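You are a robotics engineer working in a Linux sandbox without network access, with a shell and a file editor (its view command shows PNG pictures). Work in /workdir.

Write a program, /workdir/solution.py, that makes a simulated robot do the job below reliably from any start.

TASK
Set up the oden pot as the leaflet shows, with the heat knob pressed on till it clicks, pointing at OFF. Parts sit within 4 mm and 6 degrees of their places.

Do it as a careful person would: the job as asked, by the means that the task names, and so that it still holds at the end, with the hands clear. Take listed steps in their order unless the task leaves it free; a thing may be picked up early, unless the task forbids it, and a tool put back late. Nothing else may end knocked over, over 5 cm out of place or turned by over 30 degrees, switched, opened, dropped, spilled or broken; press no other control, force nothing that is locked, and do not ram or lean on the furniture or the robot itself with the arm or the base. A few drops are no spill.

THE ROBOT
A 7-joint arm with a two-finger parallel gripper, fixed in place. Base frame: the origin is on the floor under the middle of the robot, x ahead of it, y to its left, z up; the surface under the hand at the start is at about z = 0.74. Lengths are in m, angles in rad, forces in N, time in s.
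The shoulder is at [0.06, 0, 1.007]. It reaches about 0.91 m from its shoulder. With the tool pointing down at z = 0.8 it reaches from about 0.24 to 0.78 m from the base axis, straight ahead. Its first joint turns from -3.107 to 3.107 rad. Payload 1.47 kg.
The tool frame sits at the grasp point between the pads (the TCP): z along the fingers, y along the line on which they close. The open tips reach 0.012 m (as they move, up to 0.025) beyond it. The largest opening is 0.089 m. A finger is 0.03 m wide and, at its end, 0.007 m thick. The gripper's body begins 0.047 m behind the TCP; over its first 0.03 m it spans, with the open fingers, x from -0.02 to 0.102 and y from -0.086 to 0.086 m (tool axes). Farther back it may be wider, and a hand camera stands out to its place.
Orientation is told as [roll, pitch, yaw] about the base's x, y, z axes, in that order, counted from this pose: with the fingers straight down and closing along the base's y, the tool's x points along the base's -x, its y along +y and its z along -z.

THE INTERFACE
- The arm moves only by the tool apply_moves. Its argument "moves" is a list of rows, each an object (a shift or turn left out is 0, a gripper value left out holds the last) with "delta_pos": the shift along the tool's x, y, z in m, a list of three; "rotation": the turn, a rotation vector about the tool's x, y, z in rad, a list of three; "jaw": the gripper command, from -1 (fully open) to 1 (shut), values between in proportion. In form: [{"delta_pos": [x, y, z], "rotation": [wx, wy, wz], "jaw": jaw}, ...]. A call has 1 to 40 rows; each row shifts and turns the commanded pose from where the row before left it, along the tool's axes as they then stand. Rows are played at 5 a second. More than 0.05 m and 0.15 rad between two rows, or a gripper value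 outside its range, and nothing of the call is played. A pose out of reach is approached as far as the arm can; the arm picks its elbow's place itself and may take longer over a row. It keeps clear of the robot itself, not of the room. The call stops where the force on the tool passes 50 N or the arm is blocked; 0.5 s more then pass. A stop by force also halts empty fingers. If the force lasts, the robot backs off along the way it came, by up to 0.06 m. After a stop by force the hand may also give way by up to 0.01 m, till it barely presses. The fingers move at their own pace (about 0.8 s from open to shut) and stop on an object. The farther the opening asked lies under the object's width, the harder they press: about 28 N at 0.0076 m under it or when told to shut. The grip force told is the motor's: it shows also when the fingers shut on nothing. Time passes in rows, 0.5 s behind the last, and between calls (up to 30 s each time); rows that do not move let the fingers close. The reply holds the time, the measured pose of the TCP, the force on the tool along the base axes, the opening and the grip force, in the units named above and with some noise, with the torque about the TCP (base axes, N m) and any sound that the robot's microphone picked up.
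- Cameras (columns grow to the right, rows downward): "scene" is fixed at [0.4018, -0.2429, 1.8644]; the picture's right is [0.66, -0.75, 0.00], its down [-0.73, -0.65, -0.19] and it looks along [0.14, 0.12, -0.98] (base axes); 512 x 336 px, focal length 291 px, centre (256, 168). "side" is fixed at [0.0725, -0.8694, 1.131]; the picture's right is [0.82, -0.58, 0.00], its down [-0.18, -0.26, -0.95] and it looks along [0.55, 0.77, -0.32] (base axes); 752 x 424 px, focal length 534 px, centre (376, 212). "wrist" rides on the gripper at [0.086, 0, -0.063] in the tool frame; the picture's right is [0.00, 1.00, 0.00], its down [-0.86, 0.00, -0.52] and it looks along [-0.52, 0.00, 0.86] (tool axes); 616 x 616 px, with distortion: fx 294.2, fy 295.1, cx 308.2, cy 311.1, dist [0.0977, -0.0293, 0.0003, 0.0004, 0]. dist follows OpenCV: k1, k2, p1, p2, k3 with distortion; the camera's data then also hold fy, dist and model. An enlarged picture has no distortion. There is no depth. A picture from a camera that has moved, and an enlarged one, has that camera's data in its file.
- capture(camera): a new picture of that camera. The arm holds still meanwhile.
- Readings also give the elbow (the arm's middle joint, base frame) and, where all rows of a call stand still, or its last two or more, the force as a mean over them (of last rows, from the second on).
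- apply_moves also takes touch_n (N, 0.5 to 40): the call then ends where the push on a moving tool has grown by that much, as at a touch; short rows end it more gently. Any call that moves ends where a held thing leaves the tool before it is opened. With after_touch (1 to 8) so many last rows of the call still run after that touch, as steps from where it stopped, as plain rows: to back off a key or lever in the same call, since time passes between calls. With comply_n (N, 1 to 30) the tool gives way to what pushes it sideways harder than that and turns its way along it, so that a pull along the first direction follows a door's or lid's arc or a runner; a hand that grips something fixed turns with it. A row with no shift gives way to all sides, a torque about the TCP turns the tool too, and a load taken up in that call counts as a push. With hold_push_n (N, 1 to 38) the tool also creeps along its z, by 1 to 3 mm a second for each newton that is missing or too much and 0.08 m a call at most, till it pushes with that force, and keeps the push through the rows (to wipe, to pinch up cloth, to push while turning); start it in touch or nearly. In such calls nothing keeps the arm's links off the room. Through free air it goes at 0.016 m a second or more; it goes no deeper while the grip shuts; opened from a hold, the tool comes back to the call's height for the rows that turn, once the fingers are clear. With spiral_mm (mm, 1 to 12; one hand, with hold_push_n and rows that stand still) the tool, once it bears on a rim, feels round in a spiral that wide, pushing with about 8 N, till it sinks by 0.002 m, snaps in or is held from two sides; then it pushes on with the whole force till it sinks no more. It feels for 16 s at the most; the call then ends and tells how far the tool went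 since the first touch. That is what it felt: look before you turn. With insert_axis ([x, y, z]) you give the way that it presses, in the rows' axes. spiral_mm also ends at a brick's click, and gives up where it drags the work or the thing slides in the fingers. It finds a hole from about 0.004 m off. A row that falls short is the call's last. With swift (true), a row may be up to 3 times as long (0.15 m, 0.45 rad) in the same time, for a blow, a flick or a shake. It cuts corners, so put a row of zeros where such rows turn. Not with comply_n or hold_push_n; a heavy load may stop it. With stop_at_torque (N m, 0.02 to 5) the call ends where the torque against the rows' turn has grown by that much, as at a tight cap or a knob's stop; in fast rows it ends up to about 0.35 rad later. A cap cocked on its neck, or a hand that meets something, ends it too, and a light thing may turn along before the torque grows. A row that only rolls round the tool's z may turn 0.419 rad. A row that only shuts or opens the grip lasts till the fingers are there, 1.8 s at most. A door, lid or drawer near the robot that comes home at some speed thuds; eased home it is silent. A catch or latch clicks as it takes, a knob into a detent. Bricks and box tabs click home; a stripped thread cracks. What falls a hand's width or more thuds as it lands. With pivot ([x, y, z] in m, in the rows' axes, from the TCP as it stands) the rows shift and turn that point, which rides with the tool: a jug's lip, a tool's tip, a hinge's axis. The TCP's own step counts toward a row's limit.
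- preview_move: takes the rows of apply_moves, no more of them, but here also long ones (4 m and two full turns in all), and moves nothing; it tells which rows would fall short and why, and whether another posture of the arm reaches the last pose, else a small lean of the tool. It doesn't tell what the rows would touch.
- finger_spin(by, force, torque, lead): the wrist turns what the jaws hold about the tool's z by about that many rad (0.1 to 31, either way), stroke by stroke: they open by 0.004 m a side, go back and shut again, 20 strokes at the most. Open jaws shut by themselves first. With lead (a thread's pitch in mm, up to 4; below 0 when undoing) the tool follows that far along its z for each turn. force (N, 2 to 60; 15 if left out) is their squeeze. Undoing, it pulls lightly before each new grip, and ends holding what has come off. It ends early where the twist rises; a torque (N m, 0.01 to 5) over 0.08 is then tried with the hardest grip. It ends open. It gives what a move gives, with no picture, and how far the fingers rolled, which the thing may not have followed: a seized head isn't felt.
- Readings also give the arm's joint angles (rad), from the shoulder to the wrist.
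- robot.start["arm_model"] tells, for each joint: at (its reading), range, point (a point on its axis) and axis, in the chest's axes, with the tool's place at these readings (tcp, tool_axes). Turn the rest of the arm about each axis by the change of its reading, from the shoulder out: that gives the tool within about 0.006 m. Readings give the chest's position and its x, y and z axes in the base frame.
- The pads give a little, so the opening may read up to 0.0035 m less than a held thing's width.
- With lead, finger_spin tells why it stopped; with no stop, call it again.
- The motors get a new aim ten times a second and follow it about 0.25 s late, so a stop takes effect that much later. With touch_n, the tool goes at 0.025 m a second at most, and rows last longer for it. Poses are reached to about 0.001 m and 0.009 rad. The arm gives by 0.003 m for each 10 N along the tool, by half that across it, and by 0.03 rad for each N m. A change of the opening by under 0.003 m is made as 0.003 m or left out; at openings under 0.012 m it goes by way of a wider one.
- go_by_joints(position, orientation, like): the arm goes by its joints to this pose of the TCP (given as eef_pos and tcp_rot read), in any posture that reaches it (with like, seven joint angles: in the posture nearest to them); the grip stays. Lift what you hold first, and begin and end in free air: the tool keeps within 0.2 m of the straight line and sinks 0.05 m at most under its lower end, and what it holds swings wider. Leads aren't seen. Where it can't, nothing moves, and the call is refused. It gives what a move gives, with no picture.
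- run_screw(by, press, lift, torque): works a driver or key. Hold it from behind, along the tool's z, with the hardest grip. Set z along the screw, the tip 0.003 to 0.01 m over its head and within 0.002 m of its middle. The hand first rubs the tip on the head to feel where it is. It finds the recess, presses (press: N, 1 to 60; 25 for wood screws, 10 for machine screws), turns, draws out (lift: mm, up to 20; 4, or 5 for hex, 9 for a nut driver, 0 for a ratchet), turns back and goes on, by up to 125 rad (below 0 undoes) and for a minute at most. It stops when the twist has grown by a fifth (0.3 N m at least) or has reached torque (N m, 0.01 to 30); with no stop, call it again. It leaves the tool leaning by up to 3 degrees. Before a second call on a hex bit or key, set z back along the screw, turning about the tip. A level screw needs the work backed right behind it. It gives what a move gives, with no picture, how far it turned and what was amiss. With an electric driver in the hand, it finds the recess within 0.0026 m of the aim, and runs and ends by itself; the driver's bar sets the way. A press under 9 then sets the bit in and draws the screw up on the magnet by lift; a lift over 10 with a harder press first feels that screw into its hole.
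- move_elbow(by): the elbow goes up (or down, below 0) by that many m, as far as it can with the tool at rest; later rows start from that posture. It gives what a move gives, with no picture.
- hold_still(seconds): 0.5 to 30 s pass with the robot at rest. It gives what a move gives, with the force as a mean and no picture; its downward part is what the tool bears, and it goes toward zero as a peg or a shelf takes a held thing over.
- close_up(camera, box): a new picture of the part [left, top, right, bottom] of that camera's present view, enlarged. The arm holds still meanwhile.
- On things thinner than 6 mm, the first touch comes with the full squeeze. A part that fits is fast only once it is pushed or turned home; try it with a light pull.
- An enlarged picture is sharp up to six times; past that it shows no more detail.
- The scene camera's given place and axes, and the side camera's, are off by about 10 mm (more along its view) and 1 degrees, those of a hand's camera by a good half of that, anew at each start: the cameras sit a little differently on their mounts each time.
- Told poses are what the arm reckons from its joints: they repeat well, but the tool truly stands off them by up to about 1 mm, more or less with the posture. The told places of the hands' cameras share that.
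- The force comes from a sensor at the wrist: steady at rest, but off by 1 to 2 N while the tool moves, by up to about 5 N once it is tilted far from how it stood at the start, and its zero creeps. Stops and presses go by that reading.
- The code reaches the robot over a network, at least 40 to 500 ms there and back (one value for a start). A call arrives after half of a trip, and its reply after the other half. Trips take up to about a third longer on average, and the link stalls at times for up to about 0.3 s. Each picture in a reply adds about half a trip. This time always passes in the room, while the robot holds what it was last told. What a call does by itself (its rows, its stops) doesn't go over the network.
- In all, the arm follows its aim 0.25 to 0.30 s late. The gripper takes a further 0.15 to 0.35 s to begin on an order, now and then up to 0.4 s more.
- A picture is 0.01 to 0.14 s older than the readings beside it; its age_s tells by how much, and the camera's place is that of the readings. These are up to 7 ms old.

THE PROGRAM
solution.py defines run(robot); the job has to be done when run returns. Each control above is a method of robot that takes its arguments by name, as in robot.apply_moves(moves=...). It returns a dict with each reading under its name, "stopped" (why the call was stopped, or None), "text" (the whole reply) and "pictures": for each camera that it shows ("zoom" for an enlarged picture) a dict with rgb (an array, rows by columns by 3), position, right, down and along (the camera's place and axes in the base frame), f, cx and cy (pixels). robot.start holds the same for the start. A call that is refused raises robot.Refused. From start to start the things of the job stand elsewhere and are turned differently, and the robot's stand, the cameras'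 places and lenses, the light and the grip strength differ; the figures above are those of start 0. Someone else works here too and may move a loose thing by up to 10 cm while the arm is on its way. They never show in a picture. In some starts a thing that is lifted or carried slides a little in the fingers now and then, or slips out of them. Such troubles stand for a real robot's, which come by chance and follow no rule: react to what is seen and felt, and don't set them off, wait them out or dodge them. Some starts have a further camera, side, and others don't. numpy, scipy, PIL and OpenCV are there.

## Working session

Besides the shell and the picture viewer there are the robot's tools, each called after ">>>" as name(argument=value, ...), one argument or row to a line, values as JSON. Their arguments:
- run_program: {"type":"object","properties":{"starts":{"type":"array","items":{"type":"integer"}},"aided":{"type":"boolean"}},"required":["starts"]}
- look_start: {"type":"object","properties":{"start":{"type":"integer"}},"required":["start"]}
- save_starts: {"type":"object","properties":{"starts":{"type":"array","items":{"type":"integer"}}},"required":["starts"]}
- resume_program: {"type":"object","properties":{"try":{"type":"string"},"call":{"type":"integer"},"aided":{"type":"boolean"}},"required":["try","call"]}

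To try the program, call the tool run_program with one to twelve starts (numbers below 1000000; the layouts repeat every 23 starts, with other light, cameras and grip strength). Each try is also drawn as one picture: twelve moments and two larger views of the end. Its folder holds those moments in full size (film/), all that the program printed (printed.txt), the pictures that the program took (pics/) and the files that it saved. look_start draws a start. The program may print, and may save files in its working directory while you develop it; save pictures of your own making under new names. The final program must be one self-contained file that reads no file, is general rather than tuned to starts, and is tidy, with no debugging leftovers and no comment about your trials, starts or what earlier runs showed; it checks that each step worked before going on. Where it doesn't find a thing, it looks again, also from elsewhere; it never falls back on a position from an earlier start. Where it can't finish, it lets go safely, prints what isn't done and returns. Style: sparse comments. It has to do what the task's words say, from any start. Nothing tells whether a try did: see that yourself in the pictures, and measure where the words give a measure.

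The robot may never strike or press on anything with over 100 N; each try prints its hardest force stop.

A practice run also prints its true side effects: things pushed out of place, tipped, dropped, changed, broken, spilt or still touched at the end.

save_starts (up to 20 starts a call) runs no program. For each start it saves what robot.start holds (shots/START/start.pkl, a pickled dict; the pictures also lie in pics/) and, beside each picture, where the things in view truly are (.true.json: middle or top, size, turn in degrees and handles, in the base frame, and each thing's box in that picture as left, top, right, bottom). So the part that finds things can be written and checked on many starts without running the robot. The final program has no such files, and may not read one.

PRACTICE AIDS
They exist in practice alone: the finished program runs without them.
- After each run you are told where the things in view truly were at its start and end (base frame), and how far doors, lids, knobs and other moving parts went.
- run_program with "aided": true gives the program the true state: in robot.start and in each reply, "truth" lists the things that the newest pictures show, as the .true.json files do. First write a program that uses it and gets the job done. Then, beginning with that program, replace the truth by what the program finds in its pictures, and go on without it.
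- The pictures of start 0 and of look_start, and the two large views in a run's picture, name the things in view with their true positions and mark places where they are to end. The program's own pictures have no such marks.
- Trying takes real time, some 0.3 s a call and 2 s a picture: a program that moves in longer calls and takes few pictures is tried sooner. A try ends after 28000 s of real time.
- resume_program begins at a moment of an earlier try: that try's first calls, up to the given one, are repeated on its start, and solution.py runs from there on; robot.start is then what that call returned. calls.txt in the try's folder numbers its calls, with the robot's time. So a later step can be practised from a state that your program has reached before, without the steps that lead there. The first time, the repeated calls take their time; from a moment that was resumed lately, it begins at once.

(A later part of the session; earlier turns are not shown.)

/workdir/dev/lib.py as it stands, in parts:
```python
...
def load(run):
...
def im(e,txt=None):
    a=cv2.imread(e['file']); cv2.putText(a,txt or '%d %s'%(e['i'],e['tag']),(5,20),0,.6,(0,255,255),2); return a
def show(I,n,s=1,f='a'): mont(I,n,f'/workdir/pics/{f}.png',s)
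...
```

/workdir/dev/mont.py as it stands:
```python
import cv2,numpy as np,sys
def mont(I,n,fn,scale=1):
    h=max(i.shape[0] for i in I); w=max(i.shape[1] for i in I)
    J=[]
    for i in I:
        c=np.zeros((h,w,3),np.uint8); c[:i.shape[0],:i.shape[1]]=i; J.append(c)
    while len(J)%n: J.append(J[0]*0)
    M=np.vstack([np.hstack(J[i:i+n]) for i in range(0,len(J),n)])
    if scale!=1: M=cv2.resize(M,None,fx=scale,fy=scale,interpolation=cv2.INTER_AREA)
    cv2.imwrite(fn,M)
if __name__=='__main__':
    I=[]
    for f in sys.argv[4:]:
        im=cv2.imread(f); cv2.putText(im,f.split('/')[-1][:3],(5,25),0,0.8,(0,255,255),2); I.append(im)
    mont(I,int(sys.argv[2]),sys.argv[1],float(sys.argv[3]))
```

View /workdir/start0/pics/000_side.png

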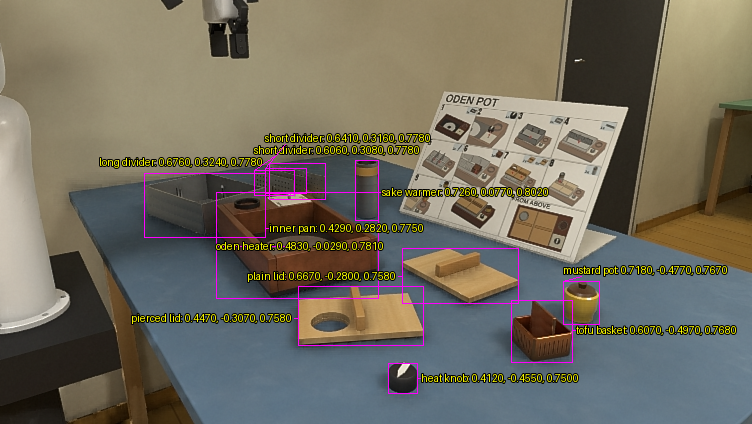

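```bash
cd /workdir/dev; cat > tt.py <<'E'
from lib import *
P=load('014_start7')
for e in P:
    if 'world' in e and e['world'][0][1] is not None and e['i']%6==0:
        R=e['world'][0][1][:3,:3]; print(e['i'],np.abs(R@R.T-np.eye(3)).max())
E
python tt.py; cd ../runs; grep -n "TROUBLE\|!!" 013*/dev.txt 014*/dev.txt 2>/dev/null | cut -c1-170; grep -n "TROUBLE\|slip\|thud" 013*/printed.txt | cut -c1-200 | head -30
```

```text
18 1.0942322936635662e-08
36 0.030447243400502644
42 0.030447243400502644
48 0.030447243400502644
60 0.030447243400502644
78 0.030447243400502644
84 0.030447243400502644
90 0.030447243400502644
102 0.030447243400502644
013_start1/dev.txt:10:   !! 72 apply_moves snap None
013_start11/dev.txt:10:   !! 71 apply_moves snap None
013_start11/dev.txt:21:   !! 125 apply_moves None stopped in row 6: the held thing left the tool; the commanded pose is now the measured one
013_start2/dev.txt:10:   !! 69 apply_moves snap None
013_start3/dev.txt:9:   !! 67 apply_moves snap None
013_start4/dev.txt:12:   !! 69 apply_moves snap None
013_start4/dev.txt:54:   !! 263 apply_moves thud stopped in row 9: the held thing left the tool; the commanded pose is now the measured one
013_start5/dev.txt:13:   !! 71 apply_moves snap None
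013_start5/dev.txt:15:   !! 72 apply_moves None stopped in row 7: the held thing left the tool; the commanded pose is now the measured one
013_start7/dev.txt:11:   !! 72 apply_moves snap None
013_start8/dev.txt:10:   !! 70 apply_moves snap None
014_start101/dev.txt:26:   !! 73 apply_moves snap None
014_start101/dev.txt:97:   !! 291 apply_moves thud stopped in row 9: the held thing left the tool; the commanded pose is now the measured one
014_start101/dev.txt:98:291/73 pierced lid: TROUBLE it slipped out of the fingers
014_start101/dev.txt:103:   !! 319 apply_moves None stopped in row 5: the held thing left the tool; the commanded pose is now the measured one
014_start101/dev.txt:104:319/79 pierced lid: TROUBLE it slipped out of the fingers
014_start101/dev.txt:109:   !! 349 apply_moves None stopped in row 7: the held thing left the tool; the commanded pose is now the measured one
014_start101/dev.txt:110:349/85 pierced lid: TROUBLE it slipped out of the fingers
014_start101/dev.txt:126:   !! 402 apply_moves None stopped in row 5: the held thing left the tool; the commanded pose is now the measured one
014_start101/dev.txt:127:402/98 plain lid: TROUBLE it slipped out of the fingers
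014_start104/dev.txt:27:   !! 77 apply_moves snap None
014_start104/dev.txt:42:163/44 inner pan: TROUBLE it was not found
014_start107/dev.txt:26:   !! 75 apply_moves snap None
014_start107/dev.txt:36:90/27 inner pan: TROUBLE it has been moved
014_start107/dev.txt:145:457/114 sake warmer: TROUBLE it was not found
014_start5/dev.txt:28:   !! 76 apply_moves snap None
014_start5/dev.txt:70:229/58 long divider: TROUBLE it was not found
014_start7/dev.txt:27:   !! 77 apply_moves snap None
```

```bash
cd /workdir/dev; cat > tt.py <<'E'
from lib import *
np.set_printoptions(precision=3)
for r in sorted(os.listdir('../runs')):
    f='../runs/'+r+'/log.pkl'
    if not os.path.exists(f): continue
    L=pickle.load(open(f,'rb'))
    for i,e in enumerate(L):
        if 'held thing left' in str(e.get('stopped')):
            j=max(k for k in range(i) if L[k].get('width',0)>0 and abs(L[k].get('finger_force',0))<5) if any(L[k].get('width',0)>0 and abs(L[k].get('finger_force',0))<5 for k in range(i)) else i-3
            print(r,i,e.get('heard'),'w',L[i-1]['width'],'from',np.array(L[j]['eef_pos']),'d',np.array(e['eef_pos'])-L[j]['eef_pos'],'dt',e['t']-L[j+1]['t'], e['stopped'][:18])
E
python tt.py; ls ../runs/013_start11 ../runs/013_start4; tail -5 ../runs/013_start11/dev.txt ../runs/013_start4/dev.txt ../runs/013_start5/dev.txt 2>/dev/null | cut -c1-200
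```

```text
../runs/013_start11:
calls.txt
dev.txt
film
film.png
log.pkl
pics
printed.txt
solution.py

../runs/013_start4:
calls.txt
dev.txt
film
film.png
log.pkl
pics
printed.txt
solution.pyTraceback (most recent call last):
  File "/workdir/dev/tt.py", line 8, in <module>
    if 'held thing left' in str(e.get('stopped')):
                                ^^^^^
AttributeError: 'tuple' object has no attribute 'get'
```

```bash
cd /workdir/runs; for r in 013_start11 013_start4 013_start5; do echo $r; grep -B3 -A3 "held thing" $r/dev.txt | cut -c1-200; done; cat 014_start104/dev.txt | sed -n 28,45p | cut -c1-170;  cat 014_start5/dev.txt | sed -n 14,72p | cut -c1-170
```

```text
013_start11
long divider final Grip(x=0, y=0, across=1.5707963267948966, floor=30, width=3, opening=18, slack=0.0, rough=False) [0.69 0.28 0.8  0.   0.   1.12] [ 0.47 -0.16  0.82  0.    0.    0.34]
    above off(tool) [0. 0. 0.] yaw 0.0 tilt 4 (0) w 0.018 q3 0.143 
    lifted off(tool) [ 0.4 -0.2  0.2] yaw 0.2 tilt 0 (0) w 0.0028 q3 0.143 
   !! 125 apply_moves None stopped in row 6: the held thing left the tool; the commanded pose is now the measured one
long divider: stopped in row 6: the held thing left the tool; the commanded pose is now the measured one
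    trouble off(tool) [  8.8   2.4 101.9] yaw 0.2 tilt 47 (0) w 0.0 q3 0.157 <<<<
not seen divider stand
long divider: the hand cannot take it where it lies
013_start4
pierced lid final Grip(x=0, y=0, across=1.5707963267948966, floor=17, width=12, opening=35, slack=0.0, rough=False) [ 0.39 -0.74  0.78  0.    0.    1.34] [ 0.49  0.2   0.87  0.    0.   -1.8 ]
    above off(tool) [0. 0. 0.] yaw 0.0 tilt 0 (0) w 0.0348 q3 -0.422 
    lifted off(tool) [ 0.4 -0.1  0.1] yaw -0.1 tilt 0 (0) w 0.0119 q3 -0.414 
   !! 263 apply_moves thud stopped in row 9: the held thing left the tool; the commanded pose is now the measured one
pierced lid: stopped in row 9: the held thing left the tool; the commanded pose is now the measured one
    trouble off(tool) [-26.1   8.9 115.7] yaw 7.9 tilt 0 (0) w 0.0 q3 -0.34 <<<<
not seen divider stand
pierced lid final Grip(x=0, y=0, across=1.5707963267948966, floor=17, width=12, opening=35, slack=0.0, rough=False) [ 0.4  -0.71  0.78  0.    0.    1.22] [ 0.49  0.2   0.87  0.    0.   -1.8 ]
013_start5
   press [-11.07   4.15  29.21] None None [-1.38 -1.23 -2.1 ]
   !! 71 apply_moves snap None
   press [-14.57   4.95  33.51] snap None [-2.48 -0.73 -2.9 ]
   !! 72 apply_moves None stopped in row 7: the held thing left the tool; the commanded pose is now the measured one
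   MOVED heat knob [ -3.9    3.19 -10.6 ] -90.0 0
inner pan final Grip(x=0, y=-78.6, across=1.5707963267948966, floor=48, width=3, opening=25, slack=0.0, rough=False) [ 0.33  0.36  0.81  0.    0.   -0.76] [ 0.41 -0.2   0.84  0.    0.   -1.37]
    above off(tool) [0. 0. 0.] yaw 0.0 tilt 0 (0) w 0.0249 q3 -0.07 
77/21 heat knob: press [-6.87  0.74 22.17] snap [ 0.15  0.37 -0.4 ]
84/24 oden heater: refit s0.00 q0.96 moved [-0.2 -0.1  0. ] err [-0.5 -0.9 -0. ] y-0.2 t1/0
84/24 heat knob: check s1.69 q0.82 moved [-0.5 -0.3 -0.5] err [ 0.4 -0.  -1. ] y0.1 t7/0
89/26 inner pan: measure s2.75 q0.88 moved [-0.6  0.7 -0. ] err [-0.1 -0.9 -0. ] y-0.2 t0/0
89/26 inner pan: final (0, -78.6, 1.5707963267948966, 48, 3, 25, 0.0, False) [0.44 0.65 0.81 0.   0.   0.94]
94/27 inner pan: confirm s0.00 q0.78 moved [ 0.  -0.2 -0. ] err [-0.1 -1.1 -0. ] y-0.2 t0/0
103/28 oden heater: refit s0.00 q0.66 moved [ 0.2 -0.3 -0. ] err [-0.3 -1.2 -0.3] y-0.0 t7/0
107/28 inner pan: seat h 0.8 f [0.07 0.08 1.21] t [-0.11 -0.11 -0.06]
115/31 oden heater: refit s0.00 q0.20 moved [-10.5   4.   -0. ] err [-10.8   2.8 -11.1] y-0.6 t43/0 <<<
115/31 inner pan: check s-0.10 q0.25 moved [-2.6  1.3 -1.8] err [ -4.6   0.5 -10.5] y-1.0 t43/0 <<<
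125/34 inner pan: find s0.50 q0.27 err [168.5 611.9 -24. ] y-26.0 t0/0 <<<
135/37 inner pan: find s0.42 q0.45 err [118.4 687.7 -24. ] y61.8 t0/0 <<<
151/41 inner pan: find s0.37 q0.31 err [324.2 346.3 -24. ] y40.5 t0/0 <<<
163/44 inner pan: find s0.34 q0.38 err [ -5.2   5.8 -24. ] y-0.3 t0/0 <<<
163/44 inner pan: TROUBLE it was not found
176/47 inner pan: find s0.51 q0.28 err [177.6 611.2 -24. ] y-26.2 t0/0 <<<
not done inner pan
40/16 heat knob: measure s2.75 q0.89 moved [-0.3  2.3 -0. ] err [-2.4 -0.6 -0.4] y0.4 t0/0
40/16 heat knob: final (0, 0, None, 4, 34, 55, 0.0, False) [ 0.72 -0.79  0.77  0.    0.    1.05]
44/17 heat knob: confirm s0.00 q0.89 moved [ 0.  -0.7 -0. ] err [-2.3 -1.3 -0.4] y0.2 t0/0
53/18 heat knob: hold s0.00 q0.63 moved [-0.7  0.3 -1.6] err [-1.9  1.6 -2.8] y-0.1 t2/1
53/18 oden heater: refit s0.00 q0.75 moved [-0.2  1.  -0. ] err [-2.3 -0.4 -0. ] y-0.3 t0/0
57/18 heat knob: seat h 1.3 f [ 0.96  2.23 -0.06] t [0.08 0.01 0.  ]
65/21 oden heater: refit s0.00 q0.84 moved [ 0.3 -1.3  0. ] err [-1.9 -1.7  0. ] y-0.2 t0/0
65/21 heat knob: check s1.83 q0.89 moved [-1.3 -2.8 -1.7] err [-2.3 -1.7 -1.9] y0.3 t0/0
65/21 heat knob: refit s0.00 q0.90 moved [ 0.3  0.2 -0. ] err [-2.  -1.5 -1.4] y0.3 t0/0
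65/21 heat knob: error [ 0.18 -0.83 -0.  ] -2.5
72/21 heat knob: press [-1.53  0.8   6.81] None [ 0.71 -0.15  0.4 ]
73/21 heat knob: press [-4.73  2.7  14.51] None [ 0.71 -0.35  0.2 ]
74/21 heat knob: press [-6.53  4.2  21.41] None [ 0.51 -0.65 -0.  ]
75/21 heat knob: press [-8.93  4.   26.51] None [ 0.51 -0.75 -0.2 ]
   !! 76 apply_moves snap None
76/21 heat knob: press [-10.23   5.8   32.61] snap [ 0.11 -0.85 -1.1 ]
82/24 oden heater: refit s0.00 q0.84 moved [0.3 0.1 0. ] err [-1.6 -1.6  0. ] y-0.2 t0/0
82/24 heat knob: check s1.67 q0.86 moved [-0.6 -0.9 -5.4] err [-3.9 -2.8 -5.7] y0.1 t0/0 <<<
86/26 inner pan: measure s2.79 q0.90 moved [-1.   0.1 -0. ] err [-0.7 -1.5 -0. ] y-0.1 t0/0
86/26 inner pan: final (0, -78.6, 1.5707963267948966, 48, 3, 25, 0.0, False) [ 0.33  0.36  0.81  0.    0.   -0.76]
90/27 inner pan: confirm s0.00 q0.77 moved [-0.7  1.  -0.2] err [-1.4 -0.5 -0.2] y0.0 t0/0
98/28 oden heater: refit s0.00 q0.64 moved [ 2.4  0.  -0. ] err [ 0.8 -1.6  0.6] y-0.3 t0/0
102/28 inner pan: seat h -0.9 f [-0.2   0.25  1.72] t [-0.13 -0.19  0.08]
109/31 oden heater: refit s0.00 q0.00 moved [-0. -0.  0.] err [ 0.8 -1.6 36.2] y-0.2 t0/0 <<<
109/31 inner pan: check s1.34 q0.85 moved [-0.8 -1.8 -1.1] err [-2.  -1.3 -0.4] y0.0 t0/0
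109/31 inner pan: refit s0.00 q0.83 moved [-0.  0. -0.] err [-1.9 -1.4  0.4] y0.1 t0/0
109/31 inner pan: error [ 2.31 -3.42 -0.  ] 0.3
113/33 inner pan: measure s1.18 q0.86 moved [-0.1 -0.2 -0.5] err [-1.9 -1.5 -0.1] y0.1 t0/0
113/33 inner pan: final (0, -78.6, 1.5707963267948966, 48, 3, 25, 0.0, False) [ 0.41 -0.21  0.84  0.    0.   -1.34]
118/34 inner pan: confirm s0.00 q0.83 moved [-0.1  1.1 -0.1] err [-2.  -0.3 -0.2] y0.1 t0/0
126/35 oden heater: refit s0.00 q0.00 moved [ 0. -0. -0.] err [ 2.8 -1.6 36.2] y-0.2 t0/0 <<<
130/35 inner pan: seat h -1.1 f [-0.21 -0.28  1.18] t [-0.04 -0.18 -0.04]
138/38 oden heater: refit s0.00 q0.00 moved [ 0.1  0.  -0. ] err [ 2.9 -1.6 36.2] y-0.3 t0/0 <<<
138/38 inner pan: check s1.30 q0.67 moved [ 1.5 -1.4 -1.7] err [ 0.9 -1.8 -0.4] y-0.3 t0/0
138/38 inner pan: refit s0.00 q0.66 moved [ 0.   0.1 -0. ] err [ 1.  -1.8  0.4] y-0.3 t0/0
138/38 inner pan: error [ 1.78 -0.43 -0.  ] -0.0
143/40 long divider: measure s1.61 q0.53 moved [0.1 0.7 0. ] err [-1.  -1.1 -0.1] y0.1 t4/4
143/40 long divider: final (0, 0, 1.5707963267948966, 30, 3, 18, 0.0, False) [ 0.69  0.32  0.8   0.    0.   -1.36]
147/41 long divider: confirm s0.00 q0.42 moved [ 0.   0.4 -0. ] err [-1.  -0.7 -0.1] y0.1 t4/4
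156/42 inner pan: refit s0.00 q0.59 moved [-0.1  1.4 -0. ] err [ 1.  -0.5  0.4] y-0.2 t0/0
160/42 long divider: seat h 42.5 f [-0.55  0.09  0.66] t [-0.02  0.    0.  ]
162/42 long divider: seat h 42.5 f [-0.24 -0.01  0.18] t [0.01 0.06 0.03]
164/42 long divider: seat h 42.4 f [ 0.18 -0.05  0.01] t [0.02 0.02 0.  ]
166/42 long divider: seat h 42.0 f [-0.57 -0.03 -0.04] t [0.   0.02 0.05]
168/42 long divider: seat h 1.3 f [-0.29 -0.03  1.45] t [0.29 0.   0.06]
175/45 oden heater: refit s0.00 q0.00 moved [-0. -0.  0.] err [ 2.8 -1.6 36.2] y-0.2 t0/0 <<<
175/45 inner pan: refit s0.00 q0.63 moved [-1.  -1.4 -0. ] err [-1.  -0.9  0.4] y-0.5 t0/0
175/45 long divider: check s0.82 q0.44 moved [-1.7  0.8 -4.3] err [-1.4 -0.9 -3.6] y0.4 t3/0 <<<
187/48 short divider: gone
187/48 long divider: find s0.04 q0.22 err [125.  314.6 -18.2] y31.7 t7/0 <<<
187/48 short divider: find s0.52 q0.36 err [-1.   1.5 -0.4] y0.1 t6/4
199/51 short divider: gone
199/51 long divider: find s0.39 q0.27 err [125.6 304.8 -18.6] y29.5 t3/0 <<<
199/51 short divider: find s0.91 q0.44 err [-1.3 -0.5 -0.4] y0.2 t6/4
217/55 long divider: find s-0.03 q0.27 err [158.  274.8 -18.3] y29.3 t5/0 <<<
229/58 long divider: find s-0.36 q0.33 err [161.  308.  -20.1] y28.9 t15/0 <<<
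229/58 long divider: TROUBLE it was not found
242/61 long divider: find s-0.24 q0.21 err [147.7 284.2 -18. ] y26.2 t1/0 <<<
not done long divider
```

```bash
cd /workdir/dev; cat > tt.py <<'E'
from lib import *
np.set_printoptions(precision=3)
for r in sorted(os.listdir('../runs')):
    f='../runs/'+r+'/log.pkl'
    if not os.path.exists(f) or r<'012': continue
    L=pickle.load(open(f,'rb'))
    for i,e in enumerate(L):
        if isinstance(e,dict) and 'held thing left' in str(e.get('stopped')):
            print(r,i,e.get('heard'),e['stopped'][:18])
            for k in range(i-3,i+1): print('    ',L[k]['call'],L[k].get('t'),L[k].get('eef_pos'),L[k].get('width'),L[k].get('finger_force'))
E
python tt.py; cat ../runs/013_start11/printed.txt | tail -30 | cut -c1-200
```

```text
013_start11 124 None stopped in row 6: 
     apply_moves 158.5 [0.7282, 0.1905, 0.82] 0.0028 24.8
     capture None None None None
     close_up None None None None
     apply_moves 161.0 [0.7043, 0.1845, 0.9097] 0.0 22.7
013_start4 262 thud stopped in row 9: 
     apply_moves 308.3 [0.3508, -0.2664, 0.7974] 0.0119 28.0
     capture None None None None
     close_up None None None None
     apply_moves 310.9 [0.3836, -0.2426, 0.898] 0.0 22.7
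013_start5 71 None stopped in row 7: 
     apply_moves 83.4 [0.5008, -0.2338, 0.8535] 0.0291 27.8
     apply_moves 84.6 [0.5007, -0.234, 0.8531] 0.0291 28.0
     apply_moves 85.9 [0.4996, -0.2335, 0.8523] 0.0291 27.3
     apply_moves 87.7 [0.5022, -0.2324, 0.8773] 0.0064 2.2
014_start101 290 thud stopped in row 9: 
     apply_moves 563.5 [0.436, -0.2292, 0.7817] 0.0348 0.0
     apply_moves 565.6 [0.436, -0.229, 0.7818] 0.012 27.7
     apply_moves 567.3 [0.4358, -0.2293, 0.7974] 0.012 27.5
     apply_moves 570.2 [0.4787, -0.1528, 0.8974] 0.0 22.6
014_start101 318 None stopped in row 5: 
     apply_moves 618.9 [0.4481, -0.202, 0.7821] 0.0353 0.1
     apply_moves 620.9 [0.4485, -0.2019, 0.7825] 0.012 27.8
     apply_moves 622.7 [0.4484, -0.2016, 0.7967] 0.012 27.8
     apply_moves 624.7 [0.4481, -0.2018, 0.8908] 0.0 20.3
014_start101 348 None stopped in row 7: 
     apply_moves 675.4 [0.4519, -0.2033, 0.782] 0.0353 0.0
     apply_moves 677.6 [0.4519, -0.2033, 0.7822] 0.012 27.7
     apply_moves 679.4 [0.4519, -0.204, 0.7973] 0.012 27.5
     apply_moves 681.7 [0.4608, -0.189, 0.8958] 0.0 22.3
014_start101 401 None stopped in row 5: 
     apply_moves 780.0 [0.6644, -0.1749, 0.7825] 0.0353 0.0
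     apply_moves 782.3 [0.6644, -0.1749, 0.7828] 0.012 27.9
     apply_moves 784.2 [0.6641, -0.1748, 0.7975] 0.012 27.9
     apply_moves 786.6 [0.6638, -0.1747, 0.9056] 0.0 20.5
real 159 cpu 4 calls 178 
```

```bash
cd /workdir/runs; ls 013_start11/film 013_start11/pics | tail -30; python - <<'E'
import pickle
L=pickle.load(open('013_start11/log.pkl','rb'))
for e in L[::-1]:
    if 'truth' in e:
        for t in e['truth']: print(t)
        break
E
```

```text
156_wrist.json
156_wrist.png
160_wrist.json
160_wrist.png
164_wrist.json
164_wrist.png
165_wrist.json
165_wrist.png
171_wrist.json
171_wrist.png
175_wrist.json
175_wrist.png
180_wrist.json
180_wrist.png
181_wrist.json
181_wrist.png
186_wrist.json
186_wrist.png
190_wrist.json
190_wrist.png
194_wrist.json
194_wrist.png
195_wrist.json
195_wrist.png
201_wrist.json
201_wrist.png
204_wrist.json
204_wrist.png
209_wrist.json
209_wrist.png
{'name': 'oden heater', 'centre': [0.496, -0.081, 0.781], 'size': [0.312, 0.19, 0.082], 'yaw': -170.0, 'tilt': 0, 'foot_top_z': [0.74, 0.822]}
{'name': 'inner pan', 'centre': [0.527, -0.076, 0.799], 'size': [0.22, 0.16, 0.07], 'yaw': 10.0, 'tilt': 0, 'foot_top_z': [0.764, 0.834]}
{'name': 'long divider', 'centre': [0.708, 0.193, 0.781], 'size': [0.212, 0.003, 0.056], 'yaw': -100.0, 'tilt': 47, 'foot_top_z': [0.761, 0.801]}
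{'name': 'short divider', 'centre': [0.656, 0.204, 0.778], 'size': [0.152, 0.003, 0.056], 'yaw': -100.0, 'tilt': 0, 'foot_top_z': [0.75, 0.806]}
{'name': 'short divider', 'centre': [0.689, 0.198, 0.778], 'size': [0.152, 0.003, 0.056], 'yaw': -100.0, 'tilt': 8, 'foot_top_z': [0.75, 0.806]}
{'name': 'tofu basket', 'centre': [0.756, -0.242, 0.768], 'size': [0.056, 0.056, 0.057], 'yaw': 16.0, 'tilt': 0, 'foot_top_z': [0.74, 0.797]}
{'name': 'pierced lid', 'centre': [0.501, -0.358, 0.758], 'size': [0.11, 0.166, 0.036], 'yaw': -29.0, 'tilt': 0, 'foot_top_z': [0.74, 0.776]}
{'name': 'plain lid', 'centre': [0.734, -0.467, 0.758], 'size': [0.11, 0.166, 0.036], 'yaw': -6.0, 'tilt': 0, 'foot_top_z': [0.74, 0.776]}
{'name': 'sake warmer', 'centre': [0.333, -0.259, 0.802], 'size': [0.049, 0.049, 0.125], 'yaw': 150.0, 'tilt': 0, 'foot_top_z': [0.74, 0.865]}
{'name': 'mustard pot', 'centre': [0.483, -0.577, 0.767], 'size': [0.046, 0.046, 0.055], 'yaw': 101.0, 'tilt': 0, 'foot_top_z': [0.74, 0.795]}
{'name': 'heat knob', 'centre': [0.371, -0.057, 0.821], 'size': [0.034, 0.034, 0.02], 'yaw': -171.0, 'tilt': 0, 'foot_top_z': [0.81, 0.831]}
```

```bash
cd /workdir/dev; cat > tt.py <<'E'
from lib import *
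np.set_printoptions(precision=3)
for r in sorted(os.listdir('../runs')):
    f='../runs/'+r+'/log.pkl'
    if not os.path.exists(f) or r<'012': continue
    L=pickle.load(open(f,'rb')); last={}; hand=[]
    for i,e in enumerate(L):
        if not isinstance(e,dict): continue
        if 'eef_pos' in e: hand.append((i,np.array(e['eef_pos']),e['finger_force']))
        for t in e.get('truth',[]):
            if t['name'] in('short divider',): continue
            c=np.array(t['centre'])
            if t['name'] in last:
                j,c0=last[t['name']]
                if np.linalg.norm(c-c0)>.008 and not any(ff>5 and np.linalg.norm(p-c0)<.15 for k,p,ff in hand if k>=j-3):
                    print(r,t['name'],j,i,c0,c-c0,'hand',[ (k,p.round(2).tolist()) for k,p,ff in hand if k>=j-1][:6])
            last[t['name']]=(i,c)
E
python tt.py
```

```text
013_start7 plain lid 276 277 [ 0.662 -0.301  0.758] [-0.024  0.047  0.   ] hand [(276, [0.64, -0.3, 0.9]), (277, [0.66, -0.3, 0.83])]
014_start107 inner pan 85 86 [0.383 0.415 0.775] [-0.014  0.098  0.   ] hand [(85, [0.38, 0.41, 1.01]), (86, [0.31, 0.39, 0.86])]
```

```bash
cd /workdir/dev; tail -22 ../runs/014_start107/dev.txt | cut -c1-160; cat > tt.py <<'E'
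from lib import *
P=load('014_start107')
I=[i for i,e in enumerate(P) if any(n[0]=='measure' and 'warmer' in n[1] for n in e.get('notes',[]))]
print(I)
show([im(P[i+d]) for i in I[:3] for d in(-1,0)],4,.6)
E
rm -f ../pics/a.png; python tt.py
```

```text
379/92 plain lid: seat h 7.6 f [-0.05 -0.12  0.37] t [ 0.03 -0.03  0.  ]
381/92 plain lid: seat h 7.5 f [-0.09 -0.18  0.22] t [ 0.05 -0.03 -0.01]
383/92 plain lid: seat h 7.1 f [ 0.12 -0.03  0.38] t [-0.03 -0.01  0.01]
385/92 plain lid: seat h 6.9 f [-0.04 -0.06 -0.08] t [0.02 0.   0.  ]
387/92 plain lid: seat h 6.3 f [-0.1  -0.08  0.06] t [ 0.01 -0.02  0.  ]
389/92 plain lid: seat h 5.4 f [-0.06 -0.06  0.07] t [ 0.02 -0.02  0.  ]
391/92 plain lid: seat h 0.7 f [-0.17 -0.1   0.62] t [-0.01  0.02  0.  ]
398/95 oden heater: refit s0.00 q0.00 moved [-0.1 -0.6  0. ] err [-1.5 -1.6 -0.2] y0.2 t6/0
398/95 inner pan: refit s0.00 q0.00 moved [0. 0. 0.] err [-1.5  1.4 -0. ] y-0.0 t2/0
398/95 plain lid: check s2.34 q0.78 moved [ 0.7 -0.5  0.4] err [-0.2 -0.4  1. ] y-0.2 t1/0
398/95 plain lid: refit s0.00 q0.89 moved [-0.4 -0.3  0. ] err [-0.8 -0.4  0. ] y-0.0 t0/0
398/95 plain lid: error [-0.21 -1.12  0.  ] -0.0
402/97 sake warmer: measure s0.47 q0.50 moved [-2.9  0.5  0. ] err [-3.9  0.1  0.5] y0.0 t0/0 <<<
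413/100 sake warmer: find s0.80 q0.82 err [-0.5  0.1  0.5] y0.0 t0/0
417/102 sake warmer: measure s0.24 q0.50 moved [-3.4  0.3  0. ] err [-3.9  0.3  0.5] y0.0 t0/0 <<<
427/105 sake warmer: find s0.43 q0.00 err [ 29.4 139.4   0.5] y0.0 t0/0 <<<
440/109 sake warmer: find s0.19 q0.00 err [-43.3 313.1   0.5] y-0.0 t0/0 <<<
452/112 sake warmer: find s1.19 q0.76 err [-0.7 -0.3  0.5] y-0.0 t0/0
457/114 sake warmer: measure s0.53 q0.94 moved [-0.1  0.5  0. ] err [-0.8  0.2  0.5] y-0.0 t0/0
457/114 sake warmer: TROUBLE it was not found
469/117 sake warmer: find s0.94 q0.83 err [-0.7 -0.1  0.5] y0.0 t0/0
not done sake warmer
[97, 102, 114]
```

View /workdir/pics/a.png

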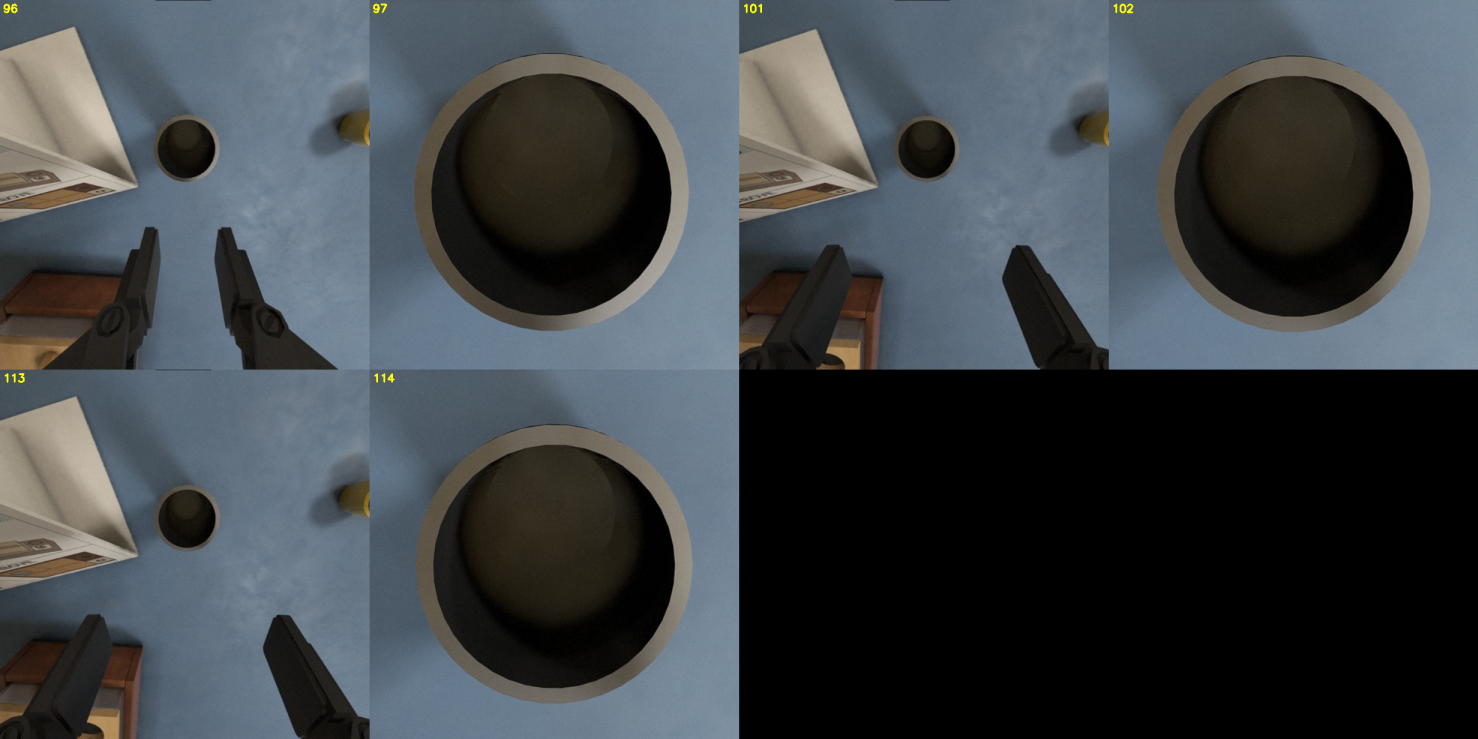

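```bash
cd /workdir/dev; cat > tt.py <<'E'
from lib import *
P=load('013_start11')
I=[e for e in P if e['n']>=119][:12]
show([im(e,str(e['n'])) for e in I],4,.62)
s=pickle.load(open(glob.glob('/workdir/shots/*/start.pkl')[0],'rb')); print(s['arm_model']['range'])
E
rm -f ../pics/a.png; python tt.py
```

```text
[[-3.05433, 3.05433], [-2.02458, 2.05949], [-3.05433, 3.05433], [-0.05236, 3.15905], [-3.05433, 3.05433], [-1.65806, 3.10669], [-3.05433, 3.05433]]
```

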